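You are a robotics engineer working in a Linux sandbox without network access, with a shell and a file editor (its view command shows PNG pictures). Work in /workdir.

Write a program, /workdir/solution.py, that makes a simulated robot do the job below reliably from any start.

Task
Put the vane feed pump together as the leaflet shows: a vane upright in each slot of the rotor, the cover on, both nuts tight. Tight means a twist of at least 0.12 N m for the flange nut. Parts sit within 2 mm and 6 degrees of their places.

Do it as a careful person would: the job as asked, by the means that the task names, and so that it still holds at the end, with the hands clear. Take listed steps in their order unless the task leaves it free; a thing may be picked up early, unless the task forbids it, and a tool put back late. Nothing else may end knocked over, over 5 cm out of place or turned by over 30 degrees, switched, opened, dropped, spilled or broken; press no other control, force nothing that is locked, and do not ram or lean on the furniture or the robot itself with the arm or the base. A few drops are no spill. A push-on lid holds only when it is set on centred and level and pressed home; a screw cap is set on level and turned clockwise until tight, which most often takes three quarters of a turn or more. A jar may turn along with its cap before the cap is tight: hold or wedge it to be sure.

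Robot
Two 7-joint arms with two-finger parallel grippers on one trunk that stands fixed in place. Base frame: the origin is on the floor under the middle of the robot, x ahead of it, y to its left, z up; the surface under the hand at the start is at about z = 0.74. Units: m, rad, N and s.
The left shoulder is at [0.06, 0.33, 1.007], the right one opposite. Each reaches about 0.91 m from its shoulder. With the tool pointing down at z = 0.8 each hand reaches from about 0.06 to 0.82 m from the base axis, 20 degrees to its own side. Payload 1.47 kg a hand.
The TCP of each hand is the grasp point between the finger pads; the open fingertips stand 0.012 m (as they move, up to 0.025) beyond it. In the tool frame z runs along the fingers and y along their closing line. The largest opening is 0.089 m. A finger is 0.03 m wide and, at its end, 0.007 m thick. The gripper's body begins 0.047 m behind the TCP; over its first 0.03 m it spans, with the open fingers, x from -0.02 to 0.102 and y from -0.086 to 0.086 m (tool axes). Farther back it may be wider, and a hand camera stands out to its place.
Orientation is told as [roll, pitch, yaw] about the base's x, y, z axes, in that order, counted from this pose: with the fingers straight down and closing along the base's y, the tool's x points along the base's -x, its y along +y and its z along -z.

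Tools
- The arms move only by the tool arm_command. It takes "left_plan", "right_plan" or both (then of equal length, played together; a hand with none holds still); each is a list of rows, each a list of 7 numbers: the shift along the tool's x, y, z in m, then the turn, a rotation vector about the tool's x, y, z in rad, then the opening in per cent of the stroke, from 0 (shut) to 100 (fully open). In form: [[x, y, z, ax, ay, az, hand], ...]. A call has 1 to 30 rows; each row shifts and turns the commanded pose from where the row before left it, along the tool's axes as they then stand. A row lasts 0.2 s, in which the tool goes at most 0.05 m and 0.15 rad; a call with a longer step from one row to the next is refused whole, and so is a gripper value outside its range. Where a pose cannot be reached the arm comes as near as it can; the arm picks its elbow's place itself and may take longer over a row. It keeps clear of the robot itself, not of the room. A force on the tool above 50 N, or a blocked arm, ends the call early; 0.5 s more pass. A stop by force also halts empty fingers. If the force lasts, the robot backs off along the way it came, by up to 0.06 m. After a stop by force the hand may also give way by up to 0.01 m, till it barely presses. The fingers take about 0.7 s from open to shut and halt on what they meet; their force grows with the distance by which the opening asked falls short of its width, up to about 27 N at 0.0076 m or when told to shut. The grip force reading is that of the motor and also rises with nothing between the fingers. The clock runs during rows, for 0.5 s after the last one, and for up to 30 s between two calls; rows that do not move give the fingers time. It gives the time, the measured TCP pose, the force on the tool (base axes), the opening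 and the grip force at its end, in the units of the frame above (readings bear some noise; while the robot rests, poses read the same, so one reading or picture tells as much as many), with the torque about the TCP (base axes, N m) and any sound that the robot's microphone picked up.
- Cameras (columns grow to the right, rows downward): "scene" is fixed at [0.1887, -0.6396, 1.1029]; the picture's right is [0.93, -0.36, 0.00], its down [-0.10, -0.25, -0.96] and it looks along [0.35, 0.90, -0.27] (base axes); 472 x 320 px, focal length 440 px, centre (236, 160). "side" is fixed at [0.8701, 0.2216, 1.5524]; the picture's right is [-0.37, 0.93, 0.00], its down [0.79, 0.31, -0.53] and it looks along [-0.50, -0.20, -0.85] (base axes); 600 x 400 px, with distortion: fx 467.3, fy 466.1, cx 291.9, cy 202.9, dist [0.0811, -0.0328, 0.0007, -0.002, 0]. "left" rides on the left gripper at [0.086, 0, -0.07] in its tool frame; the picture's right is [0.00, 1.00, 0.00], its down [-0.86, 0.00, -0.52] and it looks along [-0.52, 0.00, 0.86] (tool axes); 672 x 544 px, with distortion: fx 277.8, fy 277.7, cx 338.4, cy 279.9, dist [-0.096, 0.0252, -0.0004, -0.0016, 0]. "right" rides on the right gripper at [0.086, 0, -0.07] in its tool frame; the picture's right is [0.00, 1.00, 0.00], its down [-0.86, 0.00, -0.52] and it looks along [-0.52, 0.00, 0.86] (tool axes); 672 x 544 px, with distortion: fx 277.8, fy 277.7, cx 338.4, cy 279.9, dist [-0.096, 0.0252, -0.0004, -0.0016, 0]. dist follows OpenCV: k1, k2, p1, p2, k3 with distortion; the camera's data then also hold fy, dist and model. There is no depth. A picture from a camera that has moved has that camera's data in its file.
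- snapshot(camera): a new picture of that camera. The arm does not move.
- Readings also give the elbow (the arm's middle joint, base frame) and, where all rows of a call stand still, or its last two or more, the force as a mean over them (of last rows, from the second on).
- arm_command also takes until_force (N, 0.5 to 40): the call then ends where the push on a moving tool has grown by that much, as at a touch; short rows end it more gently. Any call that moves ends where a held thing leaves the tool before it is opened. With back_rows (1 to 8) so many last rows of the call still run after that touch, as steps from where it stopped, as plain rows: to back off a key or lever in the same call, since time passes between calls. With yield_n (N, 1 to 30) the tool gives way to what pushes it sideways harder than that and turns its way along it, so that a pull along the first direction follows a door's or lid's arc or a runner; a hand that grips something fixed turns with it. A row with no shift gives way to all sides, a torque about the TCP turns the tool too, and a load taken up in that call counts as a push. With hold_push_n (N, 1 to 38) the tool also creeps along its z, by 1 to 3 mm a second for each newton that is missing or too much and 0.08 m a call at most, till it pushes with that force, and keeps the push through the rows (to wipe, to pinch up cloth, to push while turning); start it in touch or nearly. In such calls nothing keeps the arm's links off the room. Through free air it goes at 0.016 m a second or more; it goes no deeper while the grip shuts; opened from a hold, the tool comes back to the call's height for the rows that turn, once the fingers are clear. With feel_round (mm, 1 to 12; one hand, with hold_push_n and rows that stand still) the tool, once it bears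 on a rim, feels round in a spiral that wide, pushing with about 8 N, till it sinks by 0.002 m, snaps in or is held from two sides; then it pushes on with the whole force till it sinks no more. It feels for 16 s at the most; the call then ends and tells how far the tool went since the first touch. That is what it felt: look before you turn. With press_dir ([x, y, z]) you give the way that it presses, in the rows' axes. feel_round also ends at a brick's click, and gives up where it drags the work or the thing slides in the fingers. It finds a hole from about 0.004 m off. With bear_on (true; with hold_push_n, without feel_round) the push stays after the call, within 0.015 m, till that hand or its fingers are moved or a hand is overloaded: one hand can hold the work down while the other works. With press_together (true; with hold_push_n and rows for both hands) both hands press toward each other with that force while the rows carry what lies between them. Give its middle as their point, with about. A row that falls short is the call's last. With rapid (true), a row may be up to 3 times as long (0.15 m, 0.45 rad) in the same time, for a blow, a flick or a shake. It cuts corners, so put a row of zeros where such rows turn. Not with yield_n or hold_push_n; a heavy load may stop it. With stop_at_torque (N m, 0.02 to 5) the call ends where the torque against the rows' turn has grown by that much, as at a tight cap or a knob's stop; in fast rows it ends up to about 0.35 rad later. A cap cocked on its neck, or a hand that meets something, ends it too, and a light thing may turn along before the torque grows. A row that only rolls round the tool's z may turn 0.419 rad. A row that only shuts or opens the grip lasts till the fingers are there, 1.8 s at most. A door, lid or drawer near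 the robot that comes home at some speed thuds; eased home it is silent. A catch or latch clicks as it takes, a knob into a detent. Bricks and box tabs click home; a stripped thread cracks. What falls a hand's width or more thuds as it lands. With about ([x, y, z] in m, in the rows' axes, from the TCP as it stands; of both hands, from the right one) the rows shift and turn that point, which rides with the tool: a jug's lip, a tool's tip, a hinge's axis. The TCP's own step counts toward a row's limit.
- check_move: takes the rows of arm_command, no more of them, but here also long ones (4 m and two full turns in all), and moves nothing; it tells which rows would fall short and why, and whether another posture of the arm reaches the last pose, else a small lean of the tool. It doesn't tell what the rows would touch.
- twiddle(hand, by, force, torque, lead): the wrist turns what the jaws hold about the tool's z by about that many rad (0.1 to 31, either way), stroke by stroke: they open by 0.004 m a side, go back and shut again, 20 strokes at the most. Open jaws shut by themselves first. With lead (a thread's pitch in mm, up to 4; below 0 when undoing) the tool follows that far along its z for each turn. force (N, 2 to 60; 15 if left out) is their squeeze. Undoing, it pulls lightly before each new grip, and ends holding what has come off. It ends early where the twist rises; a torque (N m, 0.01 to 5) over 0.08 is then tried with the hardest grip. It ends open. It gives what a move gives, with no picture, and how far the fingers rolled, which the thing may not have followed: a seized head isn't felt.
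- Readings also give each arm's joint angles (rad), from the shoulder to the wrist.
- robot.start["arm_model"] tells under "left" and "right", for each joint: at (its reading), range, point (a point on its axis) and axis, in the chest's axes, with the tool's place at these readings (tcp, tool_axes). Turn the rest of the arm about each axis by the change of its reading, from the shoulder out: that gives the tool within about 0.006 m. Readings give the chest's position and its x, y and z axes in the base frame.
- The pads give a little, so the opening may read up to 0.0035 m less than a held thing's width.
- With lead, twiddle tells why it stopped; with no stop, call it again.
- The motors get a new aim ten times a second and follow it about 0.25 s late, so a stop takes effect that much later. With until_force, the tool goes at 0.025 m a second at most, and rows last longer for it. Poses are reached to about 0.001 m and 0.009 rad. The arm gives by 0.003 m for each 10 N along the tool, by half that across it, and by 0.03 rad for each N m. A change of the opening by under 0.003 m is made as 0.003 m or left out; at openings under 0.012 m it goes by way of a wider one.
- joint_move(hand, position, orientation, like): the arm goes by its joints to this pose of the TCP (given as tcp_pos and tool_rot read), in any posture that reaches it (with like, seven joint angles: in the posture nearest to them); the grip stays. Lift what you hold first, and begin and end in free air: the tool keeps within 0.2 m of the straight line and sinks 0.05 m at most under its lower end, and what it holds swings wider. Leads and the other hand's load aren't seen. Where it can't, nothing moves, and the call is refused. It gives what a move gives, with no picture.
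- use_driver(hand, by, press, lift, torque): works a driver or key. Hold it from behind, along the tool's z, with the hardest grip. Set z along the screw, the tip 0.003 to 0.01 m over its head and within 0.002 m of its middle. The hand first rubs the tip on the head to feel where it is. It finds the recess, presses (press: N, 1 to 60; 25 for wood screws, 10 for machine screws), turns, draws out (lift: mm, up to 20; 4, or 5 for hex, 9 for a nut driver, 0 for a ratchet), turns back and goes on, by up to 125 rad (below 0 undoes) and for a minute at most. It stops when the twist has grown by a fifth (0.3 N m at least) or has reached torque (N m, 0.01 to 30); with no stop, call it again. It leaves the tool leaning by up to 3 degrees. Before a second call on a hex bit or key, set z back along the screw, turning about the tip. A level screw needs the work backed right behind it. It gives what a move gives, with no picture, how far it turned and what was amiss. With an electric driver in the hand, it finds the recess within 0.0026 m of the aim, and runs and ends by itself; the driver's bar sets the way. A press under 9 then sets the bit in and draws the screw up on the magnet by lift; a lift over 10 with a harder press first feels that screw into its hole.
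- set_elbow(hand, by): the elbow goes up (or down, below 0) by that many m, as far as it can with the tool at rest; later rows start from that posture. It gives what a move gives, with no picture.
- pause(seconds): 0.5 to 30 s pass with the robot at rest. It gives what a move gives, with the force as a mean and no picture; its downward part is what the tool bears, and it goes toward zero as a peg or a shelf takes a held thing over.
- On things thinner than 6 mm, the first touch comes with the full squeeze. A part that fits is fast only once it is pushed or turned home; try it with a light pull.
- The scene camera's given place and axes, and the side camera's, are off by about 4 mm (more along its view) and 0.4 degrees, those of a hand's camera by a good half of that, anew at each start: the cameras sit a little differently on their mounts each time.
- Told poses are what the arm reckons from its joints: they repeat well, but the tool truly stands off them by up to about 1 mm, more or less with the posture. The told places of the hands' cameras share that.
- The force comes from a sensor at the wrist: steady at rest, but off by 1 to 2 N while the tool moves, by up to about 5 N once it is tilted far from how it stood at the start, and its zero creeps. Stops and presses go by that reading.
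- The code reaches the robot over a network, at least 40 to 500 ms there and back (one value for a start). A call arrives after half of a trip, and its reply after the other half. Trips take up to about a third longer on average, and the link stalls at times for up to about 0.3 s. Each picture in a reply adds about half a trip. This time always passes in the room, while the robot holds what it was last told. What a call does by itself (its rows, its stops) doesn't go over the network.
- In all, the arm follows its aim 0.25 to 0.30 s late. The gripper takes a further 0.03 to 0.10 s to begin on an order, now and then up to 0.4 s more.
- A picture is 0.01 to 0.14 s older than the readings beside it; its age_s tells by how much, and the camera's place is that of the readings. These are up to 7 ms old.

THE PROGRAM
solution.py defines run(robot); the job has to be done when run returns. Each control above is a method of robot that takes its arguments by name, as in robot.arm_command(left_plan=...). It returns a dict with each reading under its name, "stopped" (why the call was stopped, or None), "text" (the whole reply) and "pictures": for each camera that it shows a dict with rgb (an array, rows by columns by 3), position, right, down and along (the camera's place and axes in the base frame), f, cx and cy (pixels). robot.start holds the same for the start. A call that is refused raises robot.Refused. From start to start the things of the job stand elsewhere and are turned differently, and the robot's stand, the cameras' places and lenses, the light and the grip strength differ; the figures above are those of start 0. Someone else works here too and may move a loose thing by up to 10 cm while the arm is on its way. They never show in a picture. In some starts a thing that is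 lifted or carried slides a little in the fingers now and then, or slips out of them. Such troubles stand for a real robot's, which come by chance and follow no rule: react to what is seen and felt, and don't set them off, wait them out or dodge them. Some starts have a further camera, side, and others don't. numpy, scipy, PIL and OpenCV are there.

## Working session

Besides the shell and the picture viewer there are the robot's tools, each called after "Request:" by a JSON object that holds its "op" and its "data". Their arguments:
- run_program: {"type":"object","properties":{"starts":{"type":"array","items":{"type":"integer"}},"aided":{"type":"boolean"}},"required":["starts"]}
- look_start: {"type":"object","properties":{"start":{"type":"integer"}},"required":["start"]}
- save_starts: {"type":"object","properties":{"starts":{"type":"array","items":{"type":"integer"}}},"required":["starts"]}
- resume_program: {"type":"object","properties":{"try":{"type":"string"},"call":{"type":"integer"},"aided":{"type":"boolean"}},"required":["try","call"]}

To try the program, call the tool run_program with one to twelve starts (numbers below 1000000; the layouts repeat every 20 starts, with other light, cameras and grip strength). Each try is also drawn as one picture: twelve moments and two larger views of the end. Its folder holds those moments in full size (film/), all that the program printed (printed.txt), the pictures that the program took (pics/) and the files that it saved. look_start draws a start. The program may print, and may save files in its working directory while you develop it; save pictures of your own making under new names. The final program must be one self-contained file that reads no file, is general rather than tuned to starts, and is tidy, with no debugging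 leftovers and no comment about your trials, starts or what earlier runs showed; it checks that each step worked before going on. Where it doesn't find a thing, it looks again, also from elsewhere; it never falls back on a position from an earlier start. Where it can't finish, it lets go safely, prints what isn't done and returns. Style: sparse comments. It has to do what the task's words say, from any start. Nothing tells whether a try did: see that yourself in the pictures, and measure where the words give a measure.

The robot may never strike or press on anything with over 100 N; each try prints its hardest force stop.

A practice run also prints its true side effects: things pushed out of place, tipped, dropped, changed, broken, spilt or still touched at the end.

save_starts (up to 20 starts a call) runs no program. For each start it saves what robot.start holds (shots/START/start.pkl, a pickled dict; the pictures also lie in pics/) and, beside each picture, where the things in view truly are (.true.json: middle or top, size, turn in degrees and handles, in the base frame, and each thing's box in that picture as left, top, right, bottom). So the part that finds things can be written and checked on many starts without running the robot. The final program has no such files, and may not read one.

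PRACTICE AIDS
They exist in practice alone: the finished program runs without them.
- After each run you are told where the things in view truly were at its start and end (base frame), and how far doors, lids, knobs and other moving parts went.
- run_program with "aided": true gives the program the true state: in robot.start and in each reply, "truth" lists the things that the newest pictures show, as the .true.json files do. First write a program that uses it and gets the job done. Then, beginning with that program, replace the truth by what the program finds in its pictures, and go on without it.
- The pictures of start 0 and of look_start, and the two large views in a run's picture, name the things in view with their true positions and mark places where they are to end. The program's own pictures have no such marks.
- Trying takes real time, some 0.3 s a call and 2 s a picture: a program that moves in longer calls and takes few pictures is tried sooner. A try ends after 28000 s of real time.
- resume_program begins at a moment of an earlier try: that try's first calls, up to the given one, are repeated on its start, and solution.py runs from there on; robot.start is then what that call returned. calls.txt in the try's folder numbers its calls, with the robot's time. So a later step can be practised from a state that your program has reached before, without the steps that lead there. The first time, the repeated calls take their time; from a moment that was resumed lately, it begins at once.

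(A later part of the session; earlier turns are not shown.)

```bash
cd /workdir/dev; cat src/*model*.py src/*geo*.py 2>/dev/null | head -400
```

```text
# ---------------------------------------------------------------- models (outlines in mm)

BRONZE, STEEL, DARK, MAT = range(4)
Layer = collections.namedtuple("Layer", "outline bottom top colour", defaults=(0, 0, STEEL))


def circle(r, x=0.0, y=0.0):
    a = np.linspace(0, 2 * PI, 64, endpoint=False)
    return np.c_[x + r * np.cos(a), y + r * np.sin(a)]


def rect(w, h, x=0.0, y=0.0):
    return np.array([[-w, -h], [w, -h], [w, h], [-w, h]]) / 2 + (x, y)


def hexagon(flats):
    a = np.arange(6) * PI / 3
    return flats / math.sqrt(3) * np.c_[np.cos(a), np.sin(a)]


class Shape:
    """A solid painted in layers, each over those before it; a layer without height is a hole."""

    def __init__(self, layers, step, cell=0.2, lowest_edge=-99.0, underside=None):
        layers = [Layer(*layer) for layer in layers]
        solid = [layer for layer in layers if layer.top > layer.bottom]
        self.cell = cell
        self.half = max(np.abs(layer.outline).max() for layer in layers) + 2
        self.label = np.zeros((int(2 * self.half / cell) + 1,) * 2, np.uint8)
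        for i, layer in enumerate(layers, 1):
            corners = np.round((layer.outline[:, ::-1] + self.half) / cell * 16).astype(np.int32)
            cv2.fillPoly(self.label, [corners], i, shift=4)
        spans = [(np.inf, -np.inf)] + [(lo, hi) if hi > lo else (np.inf, -np.inf) for _, lo, hi, _ in layers]
        self.bottoms, self.tops = np.array(spans).T
        self.bottom = ndimage.maximum_filter(self.bottoms[self.label], 4)
        self.top = ndimage.minimum_filter(self.tops[self.label], 4)
        edges = np.array([e for i, layer in enumerate(layers, 1) for e in self.edges(i, layer.outline, step)])
        edges = edges[edges[:, 2] >= lowest_edge]
        self.points, self.tangents = edges[:, :3] * MM, edges[:, 3:]
        self.slabs = [np.array([(*p, z) for z in (lo, hi) for p in outline]) * MM for outline, lo, hi, _ in solid]
        self.colours = [layer.colour for layer in solid]
        if underside is not None:
            self.slabs[0][:len(solid[0].outline), 2] = underside * MM
        self.corners = np.vstack(self.slabs)
        self.radius = np.linalg.norm(self.corners, axis=1).max()

    def index(self, xy):
        ij = np.clip(np.round((xy + self.half) / self.cell).astype(int), 0, len(self.label) - 1)
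        return ij[..., 0], ij[..., 1]

    def edges(self, layer, outline, step):
        sides = np.roll(outline, -1, 0) - outline
        lengths = np.linalg.norm(sides, axis=1)
        ends = np.cumsum(lengths)
        angular = len(outline) < 12
        for s in np.arange(step / 2, ends[-1], step):
            k = np.searchsorted(ends, s)
            run = s - ends[k] + lengths[k]
            if angular and min(run, lengths[k] - run) < 0.7:
                continue
            t = sides[k] / lengths[k]
            p = outline[k] + run * t
            pair = [self.label[self.index(p + d * self.cell * np.array([t[1], -t[0]]))] for d in (-2, 2)]
            if layer not in pair:
                continue
            heights = list(self.tops[pair]) if self.tops[pair[0]] != self.tops[pair[1]] else []
            if self.bottoms[pair[0]] != self.bottoms[pair[1]]:
                heights.append(self.bottoms[pair].min())
            yield from ((*p, z, *t, 0) for z in heights if np.isfinite(z))
        for p in outline if angular and np.isfinite(self.tops[layer]) else ():
            out = unit(p - outline.mean(0)) * 3 * self.cell
            if self.label[self.index(p - out)] == layer:
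                foot = max(self.bottoms[layer], self.tops[self.label[self.index(p + out)]])
                yield from ((*p, z, 0, 0, 1) for z in np.arange(foot + 1, self.tops[layer] - 0.7, step))

    def blocks(self, points, eye):
        """Which points are hidden from the eye by this solid; all in its own frame."""
        steps = np.r_[np.arange(0.8, 10, 0.7), np.arange(10, 40, 1.5), np.arange(40, 130, 3.0)]
        ray = points[:, None] / MM + unit(eye - points)[:, None] * steps[:, None]
        ij = self.index(ray[..., :2])
        return ((ray[..., 2] < self.top[ij] - 0.1) & (ray[..., 2] > self.bottom[ij] + 0.1)).any(1)


STUD_Y, SHAFT_X = 43.1 * MM, 2.4 * MM
BORE_DEPTH = 8 * MM
STACK = 18 * MM
COVER_GAP = STACK - 2 * BORE_DEPTH
NUT_SEAT = COVER_GAP + 16 * MM

WEB = np.array([(-11.5, -39), (11.5, -39), (16.5, -30), (16.5, 30),
                (11.5, 39), (-11.5, 39), (-16.5, 30), (-16.5, -30)])
SLOTS = [rect(13, 6.7, 14.6), rect(13, 6.7, -14.6), rect(6.7, 13, 0, 14.6), rect(6.7, 13, 0, -14.6)]

BOARD = Shape([(rect(220, 420), -12, 0)], step=6, cell=1.0, lowest_edge=-0.5)
PLATE = Shape([(rect(110, 140), -58, -44.5, MAT)], step=4, cell=0.5, lowest_edge=-45)
HOUSING = Shape([(WEB, -22, 0), (circle(12.5, 0, 43.1), -22, 0), (circle(12.5, 0, -43.1), -22, 0),
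                 (circle(34), -22, 0), (circle(27.4), -22, -8.1), (rect(10, 10, 2.4), -22, 5.8, DARK),
                 (circle(3.3, 0, 43.1), -22, 28), (circle(3.3, 0, -43.1), -22, 28)], step=1.8, lowest_edge=-10)
RING = Shape([(circle(27), -8.3, 8.3, DARK), (circle(22.9),)], step=2)
ROTOR = Shape([(circle(19.1), -9, 9, DARK), (rect(10.5, 10.5),)] + [(slot,) for slot in SLOTS], step=1.2)
VANE = Shape([(rect(11, 6), -9, 9, BRONZE)], step=0.9)
COVER = Shape([(WEB, 0, 9.8), (circle(12.5, 0, 43.1), 0, 9.8), (circle(12.5, 0, -43.1), 0, 9.8),
               (circle(4.8, 0, 43.1),), (circle(4.8, 0, -43.1),), (circle(33.9), 0, 14.3),
               (hexagon(21), 0, 28.3, BRONZE), (circle(6.7), 0, 36.5, BRONZE), (circle(4.2), 0, 28.3, BRONZE)],
              step=1.8)
NUT = Shape([(circle(8.9), -5.4, -4.4, DARK), (hexagon(14), -5.4, 6, DARK), (circle(4.2),)], step=0.9, underside=-6)
NAMES = {RING: "liner ring", ROTOR: "rotor", VANE: "vane", COVER: "cover", NUT: "flange nut"}


class Body:
    """A shape at a pose; support is the share of its edges that were seen, floor the height that it lies flat on."""

    def __init__(self, shape, pose, support=0.0, floor=None):
        self.shape, self.pose, self.support, self.floor = shape, pose, support, floor

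    @property
    def pos(self):
        return self.pose.pos

    @property
    def top(self):
        return (self.pose @ self.shape.corners)[:, 2].max()

    @property
    def upright(self):
        return self.pose.tilt < 0.8

    @property
    def lying(self):
        return abs(self.pose.tilt - PI / 2) < PI / 2 - 0.8

    @property
    def leaning(self):
        return self.floor is None


def slabs_upward(bodies):
    """The convex pieces of the bodies as (top, corners, colour), the lowest first."""
    slabs = [(body.pose @ slab, colour) for body in bodies for slab, colour in zip(body.shape.slabs, body.shape.colours)]
    return sorted(((float(slab[:, 2].max()), slab, colour) for slab, colour in slabs), key=lambda slab: slab[0])


def fingertip(width):
    """How far the fingertips stand beyond the TCP; the fingers swing on links."""
    return math.sqrt((55 * MM) ** 2 - (width / 2 - 8.9 * MM) ** 2) - 30 * MM


def hand_boxes(narrow, wide):
    """Boxes (x0, x1, y0, y1, z0, z1) round the hand while it opens from narrow to wide."""
    a, b = narrow / MM / 2, wide / MM / 2
    t = max(fingertip(narrow), fingertip(wide)) / MM
    finger = [(-16, 16, a, b + 6.7, t - 40, t), (-8.5, 8.5, a + 6, b + 13, t - 45, t - 7),
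              (-16, 16, min(a + 3, 14), b + 17, t - 75, t - 37), (-9, 9, a + 15, b + 32, t - 75, t - 46),
              (-9, 9, a + 30, b + 48, t - 90, t - 55)]
    mirrored = [(x0, x1, -y1, -y0, z0, z1) for x0, x1, y0, y1, z0, z1 in finger]
    body = [(-22, 30, -52, 52, -70, -40), (-37, 37, -52, 52, -150, -62), (-62, -30, -25, 25, -135, -72),
            (68, 104, -20, 20, -95, -47), (-48, 48, -48, 48, -290, -150)]
    return np.array([box for pair in zip(finger, mirrored) for box in pair] + body) * MM


def pad_edges():
    """Outline of the wide open pads as the hand camera sees it: points and tangents in the tool frame."""
    y, t = STROKE / MM / 2, fingertip(STROKE) / MM
    lines = [((-11, y + 0.5, t - 0.6), (11, y + 0.5, t - 0.6)), ((-15, y + 0.45, t - 30), (-15, y + 0.45, t - 6)),
             ((16, y + 7, t - 15), (16, y + 7, t - 4)), ((15, y + 3.2, t - 1), (15, y + 6, t - 1))]
    ends = np.array([np.array(line) * (1, side, 1) for line in lines for side in (1, -1)]) * MM
    points = np.vstack([np.linspace(a, b, 10) for a, b in ends])
    return points, np.repeat(unit(ends[:, 1] - ends[:, 0]), 10, axis=0)


"""Assemble the vane feed pump: liner ring, rotor, four vanes, cover and two flange nuts."""
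import collections
import contextlib
import dataclasses
import functools
import itertools
import math

import cv2
import numpy as np
from scipy import ndimage
from scipy.spatial.transform import Rotation

MM = 1e-3
PI = math.pi
UP = np.array([0.0, 0.0, 1.0])
TOOL_DOWN = np.diag([-1.0, 1.0, -1.0])
TABLE_Z = 0.74
BOARD_Z = TABLE_Z + 12 * MM
HOUSING_Z = BOARD_Z + 58 * MM
STROKE = 88.8 * MM


class Trouble(Exception):
    """The job cannot be finished."""


class Slip(Exception):
    """The part has left the fingers."""


# ---------------------------------------------------------------- geometry

def turn(x=0.0, y=0.0, z=0.0):
    return Rotation.from_rotvec([x, y, z]).as_matrix()


def rotvec(rot):
    return Rotation.from_matrix(rot).as_rotvec()


def unit(v):
    return v / np.maximum(np.linalg.norm(v, axis=-1, keepdims=True), 1e-12)


def swing(a, b):
    """Rotation vector of the shortest turn from unit vector a to unit vector b."""
    axis = np.cross(a, b)
    return unit(axis) * math.atan2(np.linalg.norm(axis), a @ b)


def level(rot):
    """The rotation with its z axis swung upright."""
    return turn(*swing(rot[:, 2], UP)) @ rot


def apart(a, b):
    return math.hypot(a[0] - b[0], a[1] - b[1])


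class Pose:
    def __init__(self, pos=(0.0, 0.0, 0.0), rot=np.eye(3)):
        self.pos = np.array(pos, float)
        self.rot = np.array(rot, float)

    def __matmul__(self, other):
        if isinstance(other, Pose):
            return Pose(self.pos + self.rot @ other.pos, self.rot @ other.rot)
        return np.asarray(other) @ self.rot.T + self.pos

    def inv(self):
        return Pose(-self.rot.T @ self.pos, self.rot.T)

    def moved(self, x=0.0, y=0.0, z=0.0):
        return Pose(self.pos + (x, y, z), self.rot)

    def along(self, x=0.0, y=0.0, z=0.0):
        return Pose(self @ (x, y, z), self.rot)

    def turned(self, x=0.0, y=0.0, z=0.0):
        return Pose(self.pos, self.rot @ turn(x, y, z))

    @property
    def tilt(self):
        return math.acos(np.clip(self.rot[2, 2], -1, 1))


def pointing_down(pos, yaw):
    return Pose(pos, turn(z=yaw) @ TOOL_DOWN)
```

```bash
cd /workdir/dev; cat src/30_vision.py src/35_find.py
```

```text
# ---------------------------------------------------------------- pictures

CAMERA = Pose((85.7 * MM, 0, -70 * MM), turn(y=-0.5425) @ turn(z=PI / 2))


def ramp(x, low, high):
    return np.clip((x - low) / (high - low), 0, 1)


def sample(image, uv, mode=cv2.INTER_LINEAR):
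    flat = np.ascontiguousarray(uv, np.float32).reshape(-1, 2)
    padded = np.zeros((-(-len(flat) // 512) * 512, 2), np.float32)
    padded[:len(flat)] = flat
    values = cv2.remap(image, padded.reshape(-1, 512, 2), None, mode)
    return values.reshape(len(padded), -1)[:len(flat)].reshape(uv.shape[:-1] + image.shape[2:])


class View:
    """A hand camera's picture, placed by the TCP reading and the arm's calibrated camera mount."""

    def __init__(self, picture, arm):
        self.arm = arm
        axes = np.array([picture["right"], picture["down"], picture["along"]], float).T
        self.told = Pose(arm.pose.pos - arm.bias, Rotation.from_matrix(axes).as_matrix() @ CAMERA.rot.T)
        self.focal = np.array([picture["f"], picture.get("fy", picture["f"])])
        self.centre = np.array([picture["cx"], picture["cy"]]) - 0.5
        self.dist = np.array(picture.get("dist", np.zeros(5)), float)
        self.image = np.asarray(picture["rgb"], np.float32)
        self.width = arm.width
        self.clear = self.past_fingers(arm.width)

    @property
    def tool(self):
        return self.told.moved(*self.arm.bias)

    @property
    def camera(self):
        return self.tool @ self.arm.mount

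    def project(self, points):
        camera = self.camera
        q = (points - camera.pos) @ camera.rot
        depth = np.maximum(q[..., 2], 1e-3)
        x, y = np.clip(q[..., 0] / depth, -2, 2), np.clip(q[..., 1] / depth, -2, 2)
        k1, k2, p1, p2, k3 = self.dist
        r = x * x + y * y
        gain = 1 + r * (k1 + r * (k2 + r * k3))
        bent = [x * gain + 2 * p1 * x * y + p2 * (r + 2 * x * x), y * gain + p1 * (r + 2 * y * y) + 2 * p2 * x * y]
        return np.stack(bent, -1) * self.focal + self.centre

    def past_fingers(self, width):
        clear = np.zeros(self.image.shape[:2], np.uint8)
        clear[4:-54, 4:-4] = 1
        for box in hand_boxes(width, width)[:10]:
            corners = np.array(list(itertools.product(*box.reshape(3, 2))))
            hull = cv2.convexHull(self.project(self.tool @ corners).astype(np.float32))
            cv2.fillConvexPoly(clear, np.round(hull).astype(np.int32), 0)
        return cv2.erode(clear, np.ones((5, 5), np.uint8))

    def sees(self, points, bodies=()):
        seen = sample(self.clear, self.project(points), cv2.INTER_NEAREST) > 0
        eye = self.camera.pos
        rays = unit(points - eye)
        for body in bodies:
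            near = seen & (np.linalg.norm(np.cross(rays, body.pos - eye), axis=-1) < body.shape.radius + MM)
            if near.any():
                local = body.pose.inv()
                seen[near] = ~body.shape.blocks(local @ points[near], local @ eye)
        return seen

    def outline(self, points, tangents):
        """Pixels and unit normals of edge points."""
        uv = self.project(points)
        run = unit(self.project(points + tangents * MM) - uv)
        return uv, np.c_[run[:, 1], -run[:, 0]]

    def tensor(self):
        soft = cv2.GaussianBlur(np.log(self.image + 25), (0, 0), 0.8)
        gx, gy = (cv2.Sobel(soft, cv2.CV_32F, *order) / 8 for order in ((1, 0), (0, 1)))
        return np.dstack([(gx * gx).sum(2), (gx * gy).sum(2), (gy * gy).sum(2)])

    def contrast(self, uv, normals):
        """0 to 1: how clearly an edge runs across the normals at these pixels."""
        xx, xy, yy = np.moveaxis(sample(self.tensor, uv), -1, 0)
        nx, ny = normals[..., 0], normals[..., 1]
        across = nx * nx * xx + 2 * nx * ny * xy + ny * ny * yy
        excess = np.maximum(across - 3 * (xx + yy - across), 0)
        return np.sqrt(excess / (xx + yy + 0.06 ** 2))

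    def hues(self):
        """Red over green, green over blue, and brightness, all as logarithms."""
        r, g, b = np.moveaxis(np.log(cv2.GaussianBlur(self.image, (0, 0), 0.8) + 6), -1, 0)
        return np.dstack([r - g, g - b, (r + g + b) / 3])

    def colours(self):
        """0 to 1 for each pixel: BRONZE, STEEL, DARK and MAT, judged against the board's wood."""
        red, yellow, light = np.moveaxis(self.hues - self.arm.wood, -1, 0)
        bronze = ramp(red + yellow, 0.1, 0.25)
        mat = ramp(yellow - red, 0.02, 0.14) * ramp(-yellow, 0.02, 0.08)
        dark = ramp(-light, 0.25, 0.6) * ramp(-yellow, 0.05, 0.2) * (1 - mat * ramp(light, -1.2, -0.8))
        steel = np.maximum(ramp(-yellow, 0.12, 0.24) * (1 - mat), dark)
        return np.dstack([bronze, steel, dark, mat]).astype(np.float32)

    def edge_offsets(self, uv, normals, reach):
        """Distance along each normal to the likeliest edge, in pixels, and its weight."""
        steps = np.arange(-reach - 1.5, reach + 1.6, 0.5)
        line = uv[:, None] + normals[:, None] * steps[:, None]
        beside = (normals[:, ::-1] * (1, -1))[:, None]
        profile = sum(sample(self.image, line + k * beside, cv2.INTER_CUBIC) for k in (-1, 0, 1)) / 3
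        slope = ndimage.gaussian_filter1d(np.linalg.norm(profile[:, 2:] - profile[:, :-2], axis=2), 0.8, axis=1)
        before, here, after, steps = slope[:, :-2], slope[:, 1:-1], slope[:, 2:], steps[2:-2]
        merit = ((here >= after) & (here > before)) * np.sqrt(here) * np.exp(-(steps / reach) ** 2)
        best = np.arange(len(uv)), merit.argmax(1)
        fraction = (before - after)[best] / np.minimum((before - 2 * here + after)[best], -1e-6) / 2
        weight = (merit[best] > 0) * np.clip((here[best] - 2.5) / 8, 0, 1)
        return steps[best[1]] + np.clip(fraction, -1, 1) / 2, weight


def edge_terms(view, points, tangents, reach):
    """For edge points: how a shift moves each across its edge in the picture, its offset there, and a weight."""
    uv, normals = view.outline(points, tangents)
    pull = np.stack([((view.project(points + e * 1e-4) - uv) * normals).sum(1) / 1e-4 for e in np.eye(3)], 1)
    return (pull, *view.edge_offsets(uv, normals, reach))


def leverage(frame, points, pull):
    """The pull of edge points on a shift and a turn of the frame that carries them."""
    pull = pull @ frame.rot
    return np.c_[pull, np.cross(frame.inv() @ points, pull)]


def departure(start, pose):
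    change = start.inv() @ pose
    return np.r_[change.pos, rotvec(change.rot)]


def stepped(pose, step):
    return pose @ Pose(step[:3], turn(*step[3:6]))


def solve(terms, reach, drift, slack):
    """Robust least squares on rows (derivatives, offset, weight); returns the step and the share that match."""
    terms = np.vstack(terms)
    jacobian, offsets, weights = terms[:, :-2], terms[:, -2], terms[:, -1]
    stiffness, step = (1.0 / np.asarray(slack, float)) ** 2, np.zeros(len(drift))
    for scale in (reach, reach / 2, reach / 3, reach / 4, reach / 4):
        w = weights / (1 + ((offsets - jacobian @ step) / scale) ** 2)
        step = np.linalg.solve(jacobian.T @ (jacobian * w[:, None]) + np.diag(stiffness),
                               jacobian.T @ (w * offsets) - stiffness * drift)
    return step, np.mean(weights * (np.abs(offsets - jacobian @ step) < 0.8))


def visible_edges(shape, pose, view, others=()):
    shapes = [HOUSING, PLATE] if shape is HOUSING else [shape]
    points, tangents = pose @ np.vstack([s.points for s in shapes]), np.vstack([s.tangents for s in shapes])
    seen = view.sees(points, [Body(s, pose) for s in shapes] + list(others))
    return points[seen], tangents[seen] @ pose.rot.T


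# How far off a pose may be, in x, y, z and about them.
LEVEL = (5 * MM, 5 * MM, 5 * MM, 1e-3, 1e-3, 0.2)
FLAT = (5 * MM, 5 * MM, MM, 1e-3, 1e-3, 0.2)
STANDING = (5 * MM, 5 * MM, 0.1 * MM, 1e-3, 1e-3, 0.2)
LEANING = (4 * MM, 4 * MM, 2 * MM, 0.15, 0.15, 0.2)
KNOWN = (MM, MM, 0.5 * MM, 0.03, 0.03, 0.05)
IN_SEAT = (0.3 * MM, 0.3 * MM, 0.1 * MM, 1e-3, 1e-3, 0.1)
IN_HAND = (0.7 * MM, 0.5 * MM, 1.5 * MM, 0.03, 0.03, 0.03)


def refine(shape, start, views, others, slack, reaches=(4, 3, 2, 1.5), axes=np.eye(3)):
    """Move a shape until its edges lie on those in the pictures; slack is how far off it may be along the axes.

    Where there are several views, each may be misplaced a little.
    """
    frame = origin = Pose(start.pos, axes)
    within, errors, share = origin.inv() @ start, np.zeros((len(views), 3)), 0.0
    slack = np.r_[slack, np.full(errors.size, 0.2 * MM if len(views) > 1 else 1e-6)]
    for reach in reaches:
        terms = []
        for k, view in enumerate(views):
            points, tangents = visible_edges(shape, (frame @ within).moved(*errors[k]), view, others)
            if len(points):
                pull, offsets, weights = edge_terms(view, points, tangents, reach)
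                terms.append(np.c_[leverage(frame, points, pull), np.kron(np.eye(len(views))[k], pull),
                                   offsets, weights])
        if sum(map(len, terms)) < 6:
            return Body(shape, start, 0.0)
        step, share = solve(terms, reach, np.r_[departure(origin, frame), errors.ravel()], slack)
        frame, errors = stepped(frame, step), errors + step[6:].reshape(-1, 3)
    return Body(shape, frame @ within, share)


def clearest(bodies):
    return max(bodies, key=lambda body: body.support)


def calibrate(arm, views, housing=None, reaches=(9, 6, 4, 3, 2)):
    """Fit the camera's mount to the open pads in the views, and to the housing if its pose is given."""
    pads, along = pad_edges()
    pose = housing or Pose()
    for reach in reaches:
        terms = []
        edges = [(view, view.tool @ pads, along @ view.tool.rot.T, 0) for view in views]
        edges += [(view, *visible_edges(HOUSING, pose, view), 1) for view in views if housing]
        for view, points, tangents, on_housing in (e for e in edges if len(e[1])):
            pull, offsets, weights = edge_terms(view, points, tangents, reach)
            terms.append(np.c_[-leverage(view.camera, points, pull), on_housing * leverage(pose, points, pull),
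                               offsets, weights])
        drift = np.r_[departure(CAMERA, arm.mount), np.zeros(6)]
        step, share = solve(terms, reach, drift, (3 * MM,) * 3 + (2e-3,) * 3 + LEVEL)
        arm.mount, pose = stepped(arm.mount, step), stepped(pose, step[6:])
    return Body(HOUSING, pose, share)


def search(shape, pose, shifts, views, others=()):
    """The shift of the pose at which the shape's edges show most clearly: (score, pose)."""
    total, count = np.zeros(len(shifts)), 0
    for view in views:
        points, tangents = visible_edges(shape, pose, view, others)
        if not len(points):
            continue
        thin = max(1, len(points) // 60)
        uv, normals = view.outline(points[::thin], tangents[::thin])
        slide = view.project(pose.pos + shifts) - view.project(pose.pos)
        total += view.contrast(uv + slide[:, None], normals).sum(1)
        count += len(uv)
    return total.max() / (count + 10), pose.moved(*shifts[total.argmax()])


def lattice(radius, step, heights=(0.0,)):
    a = np.arange(-radius, radius + step / 2, step)
    return np.array([(x, y, z) for x in a for y in a for z in heights if math.hypot(x, y) <= radius * 1.05])


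class Grid:
    """The work area seen from above."""

    def __init__(self, cell):
        self.cell, self.origin = cell, np.array([0.15, -0.55])
        self.size = (round(0.75 / cell), round(1.1 / cell))

    def points(self, z):
        ij = np.moveaxis(np.indices(self.size), 0, -1)
        return np.dstack([self.origin + ij * self.cell, np.full(self.size, z)])

    def index(self, points):
        ij = np.round((points[..., :2] - self.origin) / self.cell).astype(int)
        return np.clip(ij[..., 0], 0, self.size[0] - 1), np.clip(ij[..., 1], 0, self.size[1] - 1)

    def paint(self, image, points, value):
        hull = cv2.convexHull(((points[:, :2] - self.origin) / self.cell)[:, ::-1].astype(np.float32))
        cv2.fillConvexPoly(image, np.round(hull * 16).astype(np.int32), value, shift=4)
        return image

    def peaks(self, score, spacing, floor, most):
        crest = (score == ndimage.maximum_filter(score, int(2 * spacing / self.cell) | 1)) & (score > floor)
        cells = np.argwhere(crest)[np.argsort(-score[crest])[:most]]
        return [self.origin + ij * self.cell for ij in cells]


GRID, FINE = Grid(2 * MM), Grid(MM)


def circle_scores(view, z, radii):
    """How well level circles of these radii at height z fit round each grid cell."""
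    points = GRID.points(z)
    uv = view.project(points)
    seen = sample(view.clear, uv, cv2.INTER_NEAREST)
    score = np.zeros(GRID.size, np.float32)
    angles = np.arange(12) * PI / 12
    for a in angles:
        radial = np.array([math.cos(a), math.sin(a)])
        run = unit(view.project(points + (-radial[1] * MM, radial[0] * MM, 0)) - uv)
        contrast = view.contrast(uv, run[..., ::-1] * (1, -1)) * seen
        for r in np.r_[radii, -np.array(radii)]:
            score += ndimage.shift(contrast, radial * r / GRID.cell, order=1)
    return score / (2 * len(angles) * len(radii))


def find_housing(views):
    best = Body(HOUSING, Pose())
    for view in views:
        for xy in GRID.peaks(circle_scores(view, HOUSING_Z, (34 * MM, 27.4 * MM)), 20 * MM, 0.2, 3):
            poses = [Pose((*xy, HOUSING_Z), turn(z=a)) for a in np.arange(0, PI, PI / 24)]
            pose = max((search(HOUSING, p, lattice(4 * MM, 2 * MM), [view]) for p in poses), key=lambda t: t[0])[1]
            for flip in (0, PI):
                body = refine(HOUSING, pose.turned(z=flip), [view], (), FLAT)
                best = clearest([best, body])
    return best


def find_board(housing, views, others):
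    poses = [Pose((*housing.pos[:2], BOARD_Z), housing.rot).turned(z=flip).along(x=-35 * MM) for flip in (0, PI)]
    pose = max((search(BOARD, p, lattice(30 * MM, MM), views, others) for p in poses), key=lambda t: t[0])[1]
    return refine(BOARD, pose, views, others, STANDING).pose


def wood_colour(views, board, others):
    points = board @ (lattice(0.1, 0.01) * (1, 2, 1))
    return np.median(np.vstack([sample(v.hues, v.project(points[v.sees(points, others)])) for v in views]), axis=0)


def colour_map(views, heights, others, hidden=()):
    """The colours at these heights over the grid, from the views that see each cell; known things of the hidden
    colours are left out."""
    points = GRID.points(heights)
    total, count = np.zeros(GRID.size + (4,), np.float32), np.zeros(GRID.size, np.float32)
    for view in views:
        veil = np.zeros(view.clear.shape, np.float32)
        for top, slab, colour in slabs_upward(others):
            hull = cv2.convexHull(view.project(slab).astype(np.float32))
            cv2.fillConvexPoly(veil, np.round(hull).astype(np.int32), 9.0 if colour in hidden else top)
        uv = view.project(points)
        seen = sample(cv2.dilate(veil, np.ones((5, 5), np.uint8)), uv, cv2.INTER_NEAREST) < points[..., 2]
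        weight = seen * sample(view.clear, uv, cv2.INTER_NEAREST) * unit(view.camera.pos - points)[..., 2] ** 6
        total += sample(view.colours, uv) * weight[..., None]
        count += weight
    return total / (count[..., None] + 0.01)


def disc(radius):
    return cv2.getStructuringElement(cv2.MORPH_ELLIPSE, (2 * round(radius / GRID.cell) + 1,) * 2)


def large_patches(mask):
    """The patches of a mask that are wider than any part."""
    mask = cv2.morphologyEx(mask.astype(np.uint8), cv2.MORPH_CLOSE, disc(2 * MM))
    patches = cv2.morphologyEx(mask, cv2.MORPH_OPEN, disc(42 * MM))
    for _ in range(12):
        patches = cv2.dilate(patches, disc(2 * MM)) & mask
    return patches > 0


def floor_map(board):
    return GRID.paint(np.full(GRID.size, TABLE_Z, np.float32), board @ BOARD.corners, BOARD_Z)


def clutter_map(colours, board):
    """Heights over the table to keep above: flat cardboard is low, anything else may rise steeply."""
    beside = floor_map(board) < BOARD_Z - MM
    bare = colours[..., MAT] > 0.5
    labels = ndimage.label(bare & beside)[0]
    bare = labels == np.bincount(labels[labels > 0], minlength=1).argmax()
    card = large_patches(beside & (colours.sum(2) < 0.4))
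    things = large_patches(beside & ~bare & ~card)
    ahead = GRID.points(0)[..., 0] < board.pos[0] - 0.11
    drop = things & ahead & (ndimage.uniform_filter(colours[..., DARK], 15) > 0.4)
    depth = ndimage.distance_transform_edt(things & ~drop) * GRID.cell
    return np.where(depth > 0, np.clip(15 * MM + 1.5 * depth, 35 * MM, 0.2), 10 * MM * card), things


# What a part looks like from above, the usual way first: colours, inner and outer radius and height (mm).
METAL = (STEEL, DARK)
LOOKS = {COVER: [((*METAL, BRONZE), 0, 32, 16), ((BRONZE,), 0, 10, 30)],
         RING: [(METAL, 22, 27, 7), ((DARK,), 22, 27, 12), (METAL, 0, 12, 30)],
         ROTOR: [(METAL, 0, 18, 7), (METAL, 0, 10, 22)],
         NUT: [(METAL, 0, 7.5, 7), ((DARK,), 0, 7.5, 7)],
         VANE: [((BRONZE,), 0, 4.5, 7), ((BRONZE,), 0, 4.5, 3)]}


def blob_scores(views, heights, others, look):
    """How much more of a part's colour there is on its footprint than round it, for each grid cell."""
    colours, inner, outer, height = look
    seen = colour_map(views, heights[FINE.index(GRID.points(0))] + height * MM, others, colours)
    r = np.linalg.norm(np.indices((51, 51)) - 25, axis=0) * GRID.cell / MM
    on, off = (r >= inner) & (r <= outer), (r < inner - 8) | ((r > outer + 7) & (r < outer + 13))
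    return cv2.filter2D(seen[..., colours].max(2), -1, on / on.sum() - off / off.sum())


def spins(period, step):
    return [turn(z=a) for a in np.radians(np.arange(0, period, step))]


def attitudes(shape):
    """The ways that a part can rest on a flat top."""
    ways = {RING: [((0, 0), 1, 1), ((PI / 2, 0), 180, 10)],
            ROTOR: [((0, 0), 90, 10), ((PI / 2, 0), 180, 15)],
            VANE: [((0, 0), 180, 15), ((PI / 2, 0), 180, 15), ((0, PI / 2), 180, 15)],
            COVER: [((0, 0), 180, 10)],
            NUT: [((0, 0), 60, 15), ((PI, 0), 60, 15), ((1.74, 0), 360, 20), ((0, 1.64), 360, 20)]}[shape]
    return [spin @ turn(*tilt) for tilt, period, step in ways for spin in spins(period, step)]


def resting(shape, rot, xy, floor):
    return Pose((*xy, floor - (shape.corners @ rot[2]).min()), rot)


def resting_poses(shape, xy, heights):
    """Poses that lie flat on what is round this place, and poses that lean against something higher."""
    around = lattice(shape.radius + 4 * MM, MM)
    under, bearings = heights[FINE.index(around + (*xy, 0))], unit(around)
    near = np.linalg.norm(around, axis=1) < max(8 * MM, 0.6 * shape.radius)
    levels, counts = np.unique(under[near], return_counts=True)
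    flat = [resting(shape, rot, xy, z) for z in levels[np.argsort(-counts)[:3]] for rot in attitudes(shape)]
    rots = [rot for rot in attitudes(shape) if shape.radius < 15 * MM or rot[2, 2] > 0.9]
    levels, counts = np.unique(under, return_counts=True)
    leaning = [resting(shape, spin @ turn(y=-lean) @ spin.T @ rot, xy, z)
               for z in levels[np.argsort(-counts)[:3]] for spin in spins(360, 45)
               if (under[bearings @ spin[:, 0] > 0.9] > z + 2 * MM).any()
               if (under[bearings @ spin[:, 0] < -0.9] < z + 2 * MM).any()
               for lean in (0.2, 0.4, 0.6) for rot in rots]
    return flat, leaning


def best_views(views, point, others, most):
    seeing = [v for v in views if v.sees(point + lattice(8 * MM, 8 * MM), others).mean() > 0.7]
    return sorted(seeing, key=lambda v: np.linalg.norm(v.camera.pos - point))[:most]


def fit_part(shape, point, views, others, heights):
    """The pose that shows best of those that a part can have at this point."""
    def best_of(poses, slack):
        tried = sorted((search(shape, pose, shifts, views[:3], others) for pose in poses), key=lambda t: -t[0])
        return clearest([Body(shape, Pose())] + [refine(shape, pose, views, others, slack, reaches)
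                                                 for _, pose in tried[:6]])

    views = best_views(views, point, others, 4)
    if not views:
        return Body(shape, Pose())
    big = shape.radius > 15 * MM
    shifts, reaches = (lattice(10 * MM, MM), (5, 4, 3, 2, 1.5)) if big else (lattice(5 * MM, MM), (3, 2, 2, 1.5))
    flat, leaning = resting_poses(shape, point[:2], heights)
    body = best_of(flat, STANDING)
    body.floor = (body.pose @ shape.corners)[:, 2].min()
    if body.support < 0.75:
        other = best_of(leaning, LEANING)
        note("    fit", NAMES[shape], point / MM, len(views), body.support, other.support, len(leaning))
        body = other if other.support > body.support + (0.02 if big else 0.1) else body
    body.support -= 0.1 * (len(views) == 1)
    return body


def find_in_hand(shape, held, view, others):
    """The part between the fingers: as it was gripped, cocked, or slid along them."""
    def merit(body):
        change = departure(tool @ held, body.pose)
        return body.support - 15 * np.linalg.norm(change[:3]) - 0.3 * np.linalg.norm(change[3:])

    def fit(pose):
        return refine(shape, pose, [view], others, IN_HAND, (3, 2, 2, 1.5), tool.rot)

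    tool = view.tool
    pinch = Pose((held.pos[0], 0, fingertip(view.width) - 4 * MM))
    starts = [pinch.along(z=z * MM).turned(roll, pitch) @ pinch.inv() @ held
              for z in range(-4, 9, 2) for roll in (-0.07, 0, 0.07) for pitch in np.arange(-3, 4) * 0.1]
    nearby = lattice(MM, MM)[:, [0, 2, 1]] @ tool.rot.T
    scores = [search(shape, tool @ pose, nearby, [view], others)[0] for pose in starts]
    fits = [fit(tool @ held)] + [fit(tool @ starts[k]) for k in np.argsort(scores)[-8:]]
    best = max(fits, key=lambda body: merit(body) + 0.08 * (body is fits[0]))
    note("  in hand", hd(held, tool.inv() @ best.pose), best.support, *(() if best is fits[0] else ("rather than", hd(held, tool.inv() @ fits[0].pose), fits[0].support)))
    return best
```

```bash
cd /workdir/dev; cat src/40_arm.py src/50_bench.py
```

```text
# ---------------------------------------------------------------- arms

TRAVEL_Z = HOUSING_Z + 82 * MM
SWING_Z = HOUSING_Z + 0.17
TORQUE, PITCH = 0.2, 1.25 * MM


class Arm:
    def __init__(self, robot, hand):
        self.robot, self.hand = robot, hand
        self.side = 1 if hand == "left" else -1
        start = robot.start
        chest = Pose(start["chest position"], np.array(start["chest axes"]).T)
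        self.shoulder = chest @ start["arm_model"][hand]["point"][0]
        self.mount, self.bias, self.wood = CAMERA, np.zeros(3), np.zeros(3)
        self.opening = self.asked = 100.0
        self.parked, self.load = False, None
        self.read(start)
        self.aim = self.pose

    def read(self, reply):
        rot = Rotation.from_euler("xyz", reply[self.hand + "_tool_rot"]).as_matrix() @ TOOL_DOWN
        self.pose = Pose(reply[self.hand + "_tcp_pos"] + self.bias, rot)
        self.width = reply[self.hand + "_width"]
        note("", end="") or setattr(self, "force", np.array(reply[self.hand + "_wrist_force"]))
        self.joints = np.array(reply[self.hand + "_joint angles"])
        self.halted = bool(reply["stopped"]) or "stopped in row" in reply["text"]

    def shift_frame(self, shift):
        self.bias = self.bias + shift
        self.pose, self.aim = self.pose.moved(*shift), self.aim.moved(*shift)

    def bearing(self, pos):
        return math.atan2(pos[1] - self.shoulder[1], pos[0] - self.shoulder[0])

    def roll(self, pose, near=PI):
        """The last joint's angle for a pose, roughly: 0 and 2 pi lie at its two stops."""
        level = turn(*-swing(-UP, pose.rot[:, 2])) @ pose.rot @ TOOL_DOWN
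        roll = self.side * (math.atan2(level[1, 0], level[0, 0]) - self.bearing(pose.pos))
        return near + (roll - near + PI) % (2 * PI) - PI

    @property
    def twist(self):
        """How far the first joint has wandered from the line of the arm."""
        return abs(self.joints[0] + self.side * self.bearing(self.pose.pos))

    def upright(self, pos, roll):
        return pointing_down(pos, self.bearing(pos) + self.side * roll)

    def stretch(self, pose):
        """Distance from the shoulder to the wrist."""
        axis = pose.rot[:, 2]
        span = pose.pos - 0.247 * axis - self.shoulder
        return np.linalg.norm(span - 0.076 * unit(span - (span @ axis) * axis))

    def slew(self, pose):
        """How far a level tool points away from the line of the arm, positive across the body."""
        heading = math.atan2(pose.rot[1, 2], pose.rot[0, 2])
        return -self.side * ((heading - self.bearing(pose.pos) + PI) % (2 * PI) - PI)

    def effort(self, pose):
        """A cost for the posture that this pose needs; infinite if it is out of reach."""
        lean, stretch, distance = PI - pose.tilt, self.stretch(pose), apart(pose.pos, self.shoulder)
        if lean > 1.2:
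            slew = abs(self.slew(pose))
            cost, able = 4 * abs(slew - 0.9), 0.6 < slew < 1.25
        else:
            cost = 0.15 * abs(self.roll(pose) - PI)
            able = lean < 0.7 and abs(self.roll(pose) - PI) < PI - 0.25 - 1.5 * lean and distance > 0.22
        return cost + 25 * max(stretch - 0.57, 0) if able and stretch < 0.638 else np.inf

    def line(self, start, goal, step, near):
        """Poses from start to goal, turning the way that keeps the last joint off its stops."""
        rolls = np.array([self.roll(start, near), self.roll(goal)])
        yaws = np.array([self.bearing(start.pos), self.bearing(goal.pos)]) + self.side * rolls
        leans = swing(-UP, start.rot[:, 2]), swing(-UP, goal.rot[:, 2])
        angle = abs(yaws[1] - yaws[0]) + np.linalg.norm(leans[1] - leans[0])
        n = max(1, math.ceil(max(np.linalg.norm(goal.pos - start.pos) / step, angle / 0.145)))
        return [Pose(start.pos + f * (goal.pos - start.pos),
                     turn(*(leans[0] + f * (leans[1] - leans[0])))
                     @ turn(z=yaws[0] + f * (yaws[1] - yaws[0])) @ TOOL_DOWN)
                for f in np.arange(1, n + 1) / n]

    def path(self, goals, step):
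        poses, near = [self.aim], self.joints[6] + PI
        for goal in goals:
            if len(poses) > 1:
                poses.append(poses[-1])
            poses += self.line(poses[-1], goal, step, near)
            near = PI
        return poses

    def rows(self, poses):
        steps = [a.inv() @ b for a, b in zip(poses, poses[1:])]
        return [[*map(float, s.pos), *map(float, rotvec(s.rot)), self.opening] for s in steps]

    def command(self, poses, **options):
        self.asked = self.opening
        self.read(self.robot.arm_command(**{self.hand + "_plan": self.rows(poses)}, **options))
        self.track(poses[-1])

    def track(self, aim):
        """Keep the notion of the commanded pose in step with the readings, and mind what is held."""
        off = aim.inv() @ self.pose
        self.aim = Pose(self.pose.pos if self.halted or np.linalg.norm(off.pos) > 2.5 * MM else aim.pos,
                        self.pose.rot if np.linalg.norm(rotvec(off.rot)) > 0.02 else aim.rot)
        if self.load and not self.holds(self.load):
            self.load = None
            raise Slip

    def holds(self, width):
        return 0.55 * width - MM < self.width < width + 2.5 * MM

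    def at(self, pose):
        return np.abs(departure(pose, self.pose) * (1, 1, 1, 0.08, 0.08, 0.08)).max() < 5 * MM

    def move(self, *goals, step=0.04, rest=0, **options):
        """Go through the goals; False if the move was stopped on the way."""
        self.parked = False
        poses = self.path(goals, step)
        poses = [self.aim] * (self.opening != self.asked) + poses + [poses[-1]] * rest
        for i in range(0, len(poses) - 1, 30):
            self.command(poses[i:i + 31], **options)
            if self.halted:
                return False
        return True

    def travel(self, goal):
        """Go to the goal by way of a height that clears the pump; True if the hand got there."""
        def raised(pose):
            return [Pose((*pose.pos[:2], height), pose.rot)] * bool(pose.pos[2] < height - 8 * MM)

        for again in (False, True):
            if goal.tilt > 2 and (again or (self.twist > 1.1 and not self.load)):
                self.straighten()
            height = TRAVEL_Z + 35 * MM * max(math.sin(p.tilt) for p in (self.aim, goal)) ** 2
            over = (raised(goal) + [goal])[0]
            self.move(*raised(self.aim), over, rest=2, step=0.025 if self.load else 0.04)
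            if over is not goal and self.at(over) and not self.move(goal, rest=2, step=0.01, until_force=12):
                note("  TRAVEL touched", self.pose.pos / MM, self.force)
                return False
            if self.at(goal):
                return True
            note("  TRAVEL short", self.hand, goal.pos / MM, dd(goal, self.pose), self.joints)
        return False

    def rise(self, ahead=0.0):
        """Go straight up to the travelling height, or ahead by so much once clear of the loose parts."""
        self.move(self.aim.moved(z=10 * MM), step=5 * MM)
        top = Pose((*self.aim.pos[:2], max(self.aim.pos[2] + 20 * MM, TRAVEL_Z)), self.aim.rot)
        self.move(*[self.aim.moved(z=40 * MM)] * bool(ahead), top.moved(x=ahead))

    def creep(self, goal, force=5, step=3 * MM):
        """Go slowly to the goal or to a touch; False at a touch."""
        return self.move(goal, step=step, until_force=force)

    def descend(self, goal, height):
        """Come straight down on the goal, taking out at this height what the arm strays sideways."""
        if not self.creep(goal.moved(z=height + 3 * MM)):
            return False
        goal = goal.moved(*(goal.pos - self.pose.pos) * (0.8, 0.8, 0))
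        return self.move(goal.moved(z=height), goal, step=3 * MM, until_force=5)

    def feel(self):
        self.command([self.aim] * 3, hold_push_n=10, feel_round=3)
        self.aim = Pose(self.pose.pos, self.aim.rot)

    def repose(self, pose, like):
        """Change over to the posture nearest to these joint angles, high above the bench."""
        angles = Rotation.from_matrix(pose.rot @ TOOL_DOWN).as_euler("xyz")
        try:
            self.read(self.robot.joint_move(hand=self.hand, position=(pose.pos - self.bias).tolist(),
                                            orientation=angles.tolist(), like=[float(q) for q in like]))
        except self.robot.Refused:
            note("  REFUSED", self.hand, self.joints, np.array(like), str(__import__("sys").exc_info()[1])[:100])
            return False
        note("  repose", self.hand, self.joints, self.halted)
        self.aim = self.pose
        self.track(self.pose)
        return not self.halted

    def turn_level(self, pose):
        """Bring the tool level above the pose, with the wrist on top so that the forearm stays high."""
        way, azimuth = np.sign(self.slew(pose)), -self.side * self.bearing(pose.pos)
        like = [azimuth + 0.3 * way, 1.0, -0.8 * way, 2.0, 2.3 * way, 1.95, -2.5 * way]
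        high = Pose((*pose.pos[:2], SWING_Z), pose.rot)
        for roll in (PI, PI - way):
            if self.travel(self.upright(high.pos, roll)) and self.repose(high.turned(y=-0.05), like):
                return self.joints[5] > 0.3
            self.turn_down()
        return False

    def turn_down(self, roll=PI):
        """Bring the tool to point down, in the arm's plainest posture."""
        pose = self.upright((*self.aim.pos[:2], SWING_Z), roll)
        if abs(self.aim.pos[2] - SWING_Z) > 5 * MM:
            self.move(Pose(pose.pos, self.aim.rot))
        if not self.repose(pose, [-self.side * self.bearing(pose.pos), 0.2, 0.0, 1.7, 0.0, 1.4, roll - PI]):
            self.move(pose)

    def straighten(self):
        """Untwist the arm, at the distance where its upper arm stands upright and the hand swings least."""
        note("  straighten", self.hand, self.joints)
        roll = float(np.clip(self.roll(self.aim, self.joints[6] + PI), 0.8, 2 * PI - 0.8))
        spot = self.shoulder[:2] + (0.36, -0.2 * self.side)
        self.move(Pose((*self.aim.pos[:2], max(self.aim.pos[2], SWING_Z)), self.aim.rot),
                  self.upright((*spot, SWING_Z), roll))
        self.turn_down(roll)

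    def twiddle(self, by):
        """Turn the nut between the fingers; tells why that stopped, if it did."""
        reply = self.robot.twiddle(hand=self.hand, by=float(by), force=15, torque=TORQUE,
                                   lead=math.copysign(PITCH / MM, by))
        self.read(reply)
        self.open(self.width)
        self.aim, self.asked = self.pose, self.opening
        note("  twiddle", by, reply.get("fingers rolled"), reply.get("strokes"), reply["stopped"], self.force)
        return reply["stopped"] or ""

    def open(self, width):
        """Ask for this opening from the next move on."""
        self.opening, self.load = float(np.clip(100 * width / STROKE, 0, 100)), None

    def grip(self, width):
        self.open(width)
        self.command([self.aim] * 3)

    def look(self):
        return View(self.robot.snapshot(camera=self.hand)["pictures"][self.hand], self)

    def park(self):
        if not self.parked:
            roll = float(np.clip(self.joints[6] + PI, 0.8, 2 * PI - 0.8))
            self.travel(self.upright(self.shoulder + (0.27, 0.03 * self.side, 0.03), roll))
            self.parked = True


# ---------------------------------------------------------------- the bench

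KIT = {COVER: 1, RING: 1, ROTOR: 1, NUT: 2, VANE: 4}
SURE = 0.55

# Camera places from the housing (y toward the arm's own side), the TCP's height over it, and the tool's yaw.
STATIONS = [(-0.15, 0.14, 0.12, 0.3), (-0.11, 0.0, 0.08, 0.3), (0.0, -0.08, 0.08, 1.57),
            (0.09, 0.0, 0.08, 3.14), (0.09, 0.15, 0.12, 3.14)]
FAR_STATIONS = [(0.05, 0.27, 0.17, 2.6), (0.0, 0.08, 0.15, 1.57), (-0.1, 0.27, 0.17, 1.2), (-0.2, 0.05, 0.17, 0.6)]


class Bench:
    """Where the housing, the board and the parts are, in a frame that both arms are registered to."""

    def __init__(self, robot):
        self.robot = robot
        self.arms = [Arm(robot, hand) for hand in ("right", "left")]
        self.housing = self.board = self.clutter = self.searchable = None
        self.loose, self.fitted, self.mishaps = [], [], []

    @property
    def fixed(self):
        return [self.housing, Body(PLATE, self.housing.pose)] + self.fitted

    def bodies(self, but=None):
        return [body for body in self.fixed + self.loose if body is not but]

    def fitted_part(self, shape):
        return next(body for body in self.fitted if body.shape is shape)

    def use(self, arm):
        for other in self.arms:
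            if other is not arm:
                other.park()

    def look_from(self, arm, xy, z, yaw):
        """A picture with the camera above xy, or as near to that as the arm can."""
        pose = pointing_down((*xy, z), yaw).along(x=-CAMERA.pos[0])
        reach = np.clip(apart(pose.pos, arm.shoulder), 0.25, 0.69)
        pose.pos[:2] = arm.shoulder[:2] + reach * unit(pose.pos[:2] - arm.shoulder[:2])
        self.use(arm)
        arm.open(STROKE)
        arm.travel(arm.upright(pose.pos, np.clip(arm.roll(pose), 0.4, 2 * PI - 0.4)))
        return arm.look()

    def tour(self, arm, stations):
        if abs(arm.joints[6] + PI - stations[-1][3]) < abs(arm.joints[6] + PI - stations[0][3]):
            stations = stations[::-1]
        return [self.look_from(arm, self.housing.pos[:2] + (x, y * arm.side), HOUSING_Z + z, yaw * arm.side)
                for x, y, z, yaw in stations]

    def find_housing(self):
        self.housing = find_housing([View(self.robot.start["pictures"][arm.hand], arm) for arm in self.arms])
        for arm, x, y in itertools.product(self.arms, (0.4, 0.55), (0.0, 0.2)):
            if self.housing.support > SURE:
                return
            self.housing = find_housing([self.look_from(arm, (x, y * arm.side), HOUSING_Z + 0.2, 0.4 * arm.side)])
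        if self.housing.support < SURE:
            raise Trouble("the housing is not to be found")

    def register(self, arm, views):
        """Calibrate the arm's camera, and shift the arm's frame so that it has the housing where the bench has."""
        calibrate(arm, views)
        pose = search(HOUSING, self.housing.pose, lattice(8 * MM, MM, (-4 * MM, 0, 4 * MM)), views)[1]
        flips = [refine(HOUSING, pose.turned(z=flip), views, (), LEVEL) for flip in (0, PI)]
        housing = calibrate(arm, views, clearest(flips).pose, (3, 2, 1.5))
        if housing.support < SURE:
            raise Trouble("the housing cannot be measured")
        if self.board is None:
            self.housing = Body(HOUSING, Pose((*housing.pos[:2], HOUSING_Z), level(housing.pose.rot)))
        arm.shift_frame(self.housing.pos - housing.pos)
        if self.board is None:
            self.board = find_board(self.housing.pose, views, self.fixed)
        arm.wood = wood_colour(views, self.board, self.fixed)

    def explore(self):
        self.find_housing()
        views = []
        for arm in self.arms:
            own = self.tour(arm, STATIONS)
            self.register(arm, own)
            views += own
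        colours = colour_map(views, TABLE_Z + 3 * MM, self.fixed)
        self.clutter, things = clutter_map(colours, self.board)
        near = ndimage.distance_transform_edt(floor_map(self.board) < BOARD_Z - MM) * GRID.cell < 0.16
        self.searchable = near & ~ndimage.binary_dilation(things, iterations=3)
        self.spot(views)

    def missing(self, shape):
        return KIT[shape] - sum(body.shape is shape for body in self.loose + self.fitted)

    def spot(self, views):
        """Look in these views for the parts whose places are not known."""
        for shape, look in ((shape, look) for shape in KIT for look in LOOKS[shape] if self.missing(shape)):
            heights = self.heights()
            scores = blob_scores(views, heights, self.bodies(), look) * self.searchable
            for xy in GRID.peaks(scores, 12 * MM, 0.25, self.missing(shape) + 2):
                if self.missing(shape):
                    point = np.array([*xy, heights[FINE.index(xy)] + 7 * MM])
                    part = fit_part(shape, point, views, self.bodies(), heights)
                    note("    try", NAMES[shape], look[1:], xy / MM, scores[GRID.index(xy)], part.support)
                    if part.support > SURE and all(np.linalg.norm(part.pos - b.pos) > 6 * MM for b in self.bodies()):
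                        self.loose.append(part)
                        note("  spot", NAMES[shape], part.pos / MM, math.degrees(part.pose.tilt), part.support, part.leaning)

    def find(self, shape):
        """The loose parts of this kind; if none is known, look round till one is."""
        views = []
        for stations, arm in itertools.product((STATIONS, FAR_STATIONS), sorted(self.arms, key=lambda a: a.parked)):
            if not any(part.shape is shape for part in self.loose):
                views += self.tour(arm, stations)
                self.review(views)
        return [part for part in self.loose if part.shape is shape]

    def locate(self, part, views):
        """Measure a part anew; if the last view does not show it, forget it."""
        others, slack = self.bodies(part), LEANING if part.leaning else FLAT
        pose = part.pose if part.leaning else resting(part.shape, part.pose.rot, part.pos[:2], part.floor)
        starts = [pose, search(part.shape, pose, lattice(3 * MM, MM), views[-1:], others)[1]]
        seen = clearest(refine(part.shape, start, views[-1:], others, slack, (3, 2, 2, 1.5)) for start in starts)
        if seen.support < 0.5:
            note("  not there", dd(part.pose, seen.pose), seen.support)
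            self.loose.remove(part)
            self.review(views[-1:])
            return False
        if len(views) > 1:
            both = clearest(refine(part.shape, start, views, others, slack, (3, 2, 1.5)) for start in starts)
            seen = both if both.support > seen.support - 0.17 else seen
        note("  locate", dd(part.pose, seen.pose), seen.support)
        part.pose = seen.pose
        return True

    def review(self, views):
        """Forget the loose parts that these views show to be gone, and look for them anew."""
        for part in list(self.loose):
            seeing = best_views(views, part.pos, self.bodies(part), 3)
            if seeing and refine(part.shape, part.pose, seeing, self.bodies(part), KNOWN).support < 0.42:
                note("  gone", NAMES[part.shape], part.pos / MM)
                self.loose.remove(part)
        self.spot(views)

    def seen_change(self, body, guess, view, held, slack):
        """The small shift with which this view shows a fixed body; the guess, if it does not show it well."""
        others = [other for other in self.fixed if other is not body and other.shape is not PLATE] + [held]
        seen = refine(body.shape, guess @ body.pose, [view], others, slack, (3, 2, 2, 1.5))
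        note("  seen", dd(guess @ body.pose, seen.pose), seen.support)
        return seen.pose @ body.pose.inv() if seen.support > 0.45 else guess

    def heights(self, but=None):
        """The top of everything on the bench, seen from above."""
        solid = np.zeros(FINE.size, np.float32)
        for top, slab, _ in slabs_upward([Body(BOARD, self.board)] + self.bodies(but)):
            FINE.paint(solid, slab, top)
        return np.maximum(solid, TABLE_Z + self.clutter[GRID.index(FINE.points(0))], dtype=np.float32)
```

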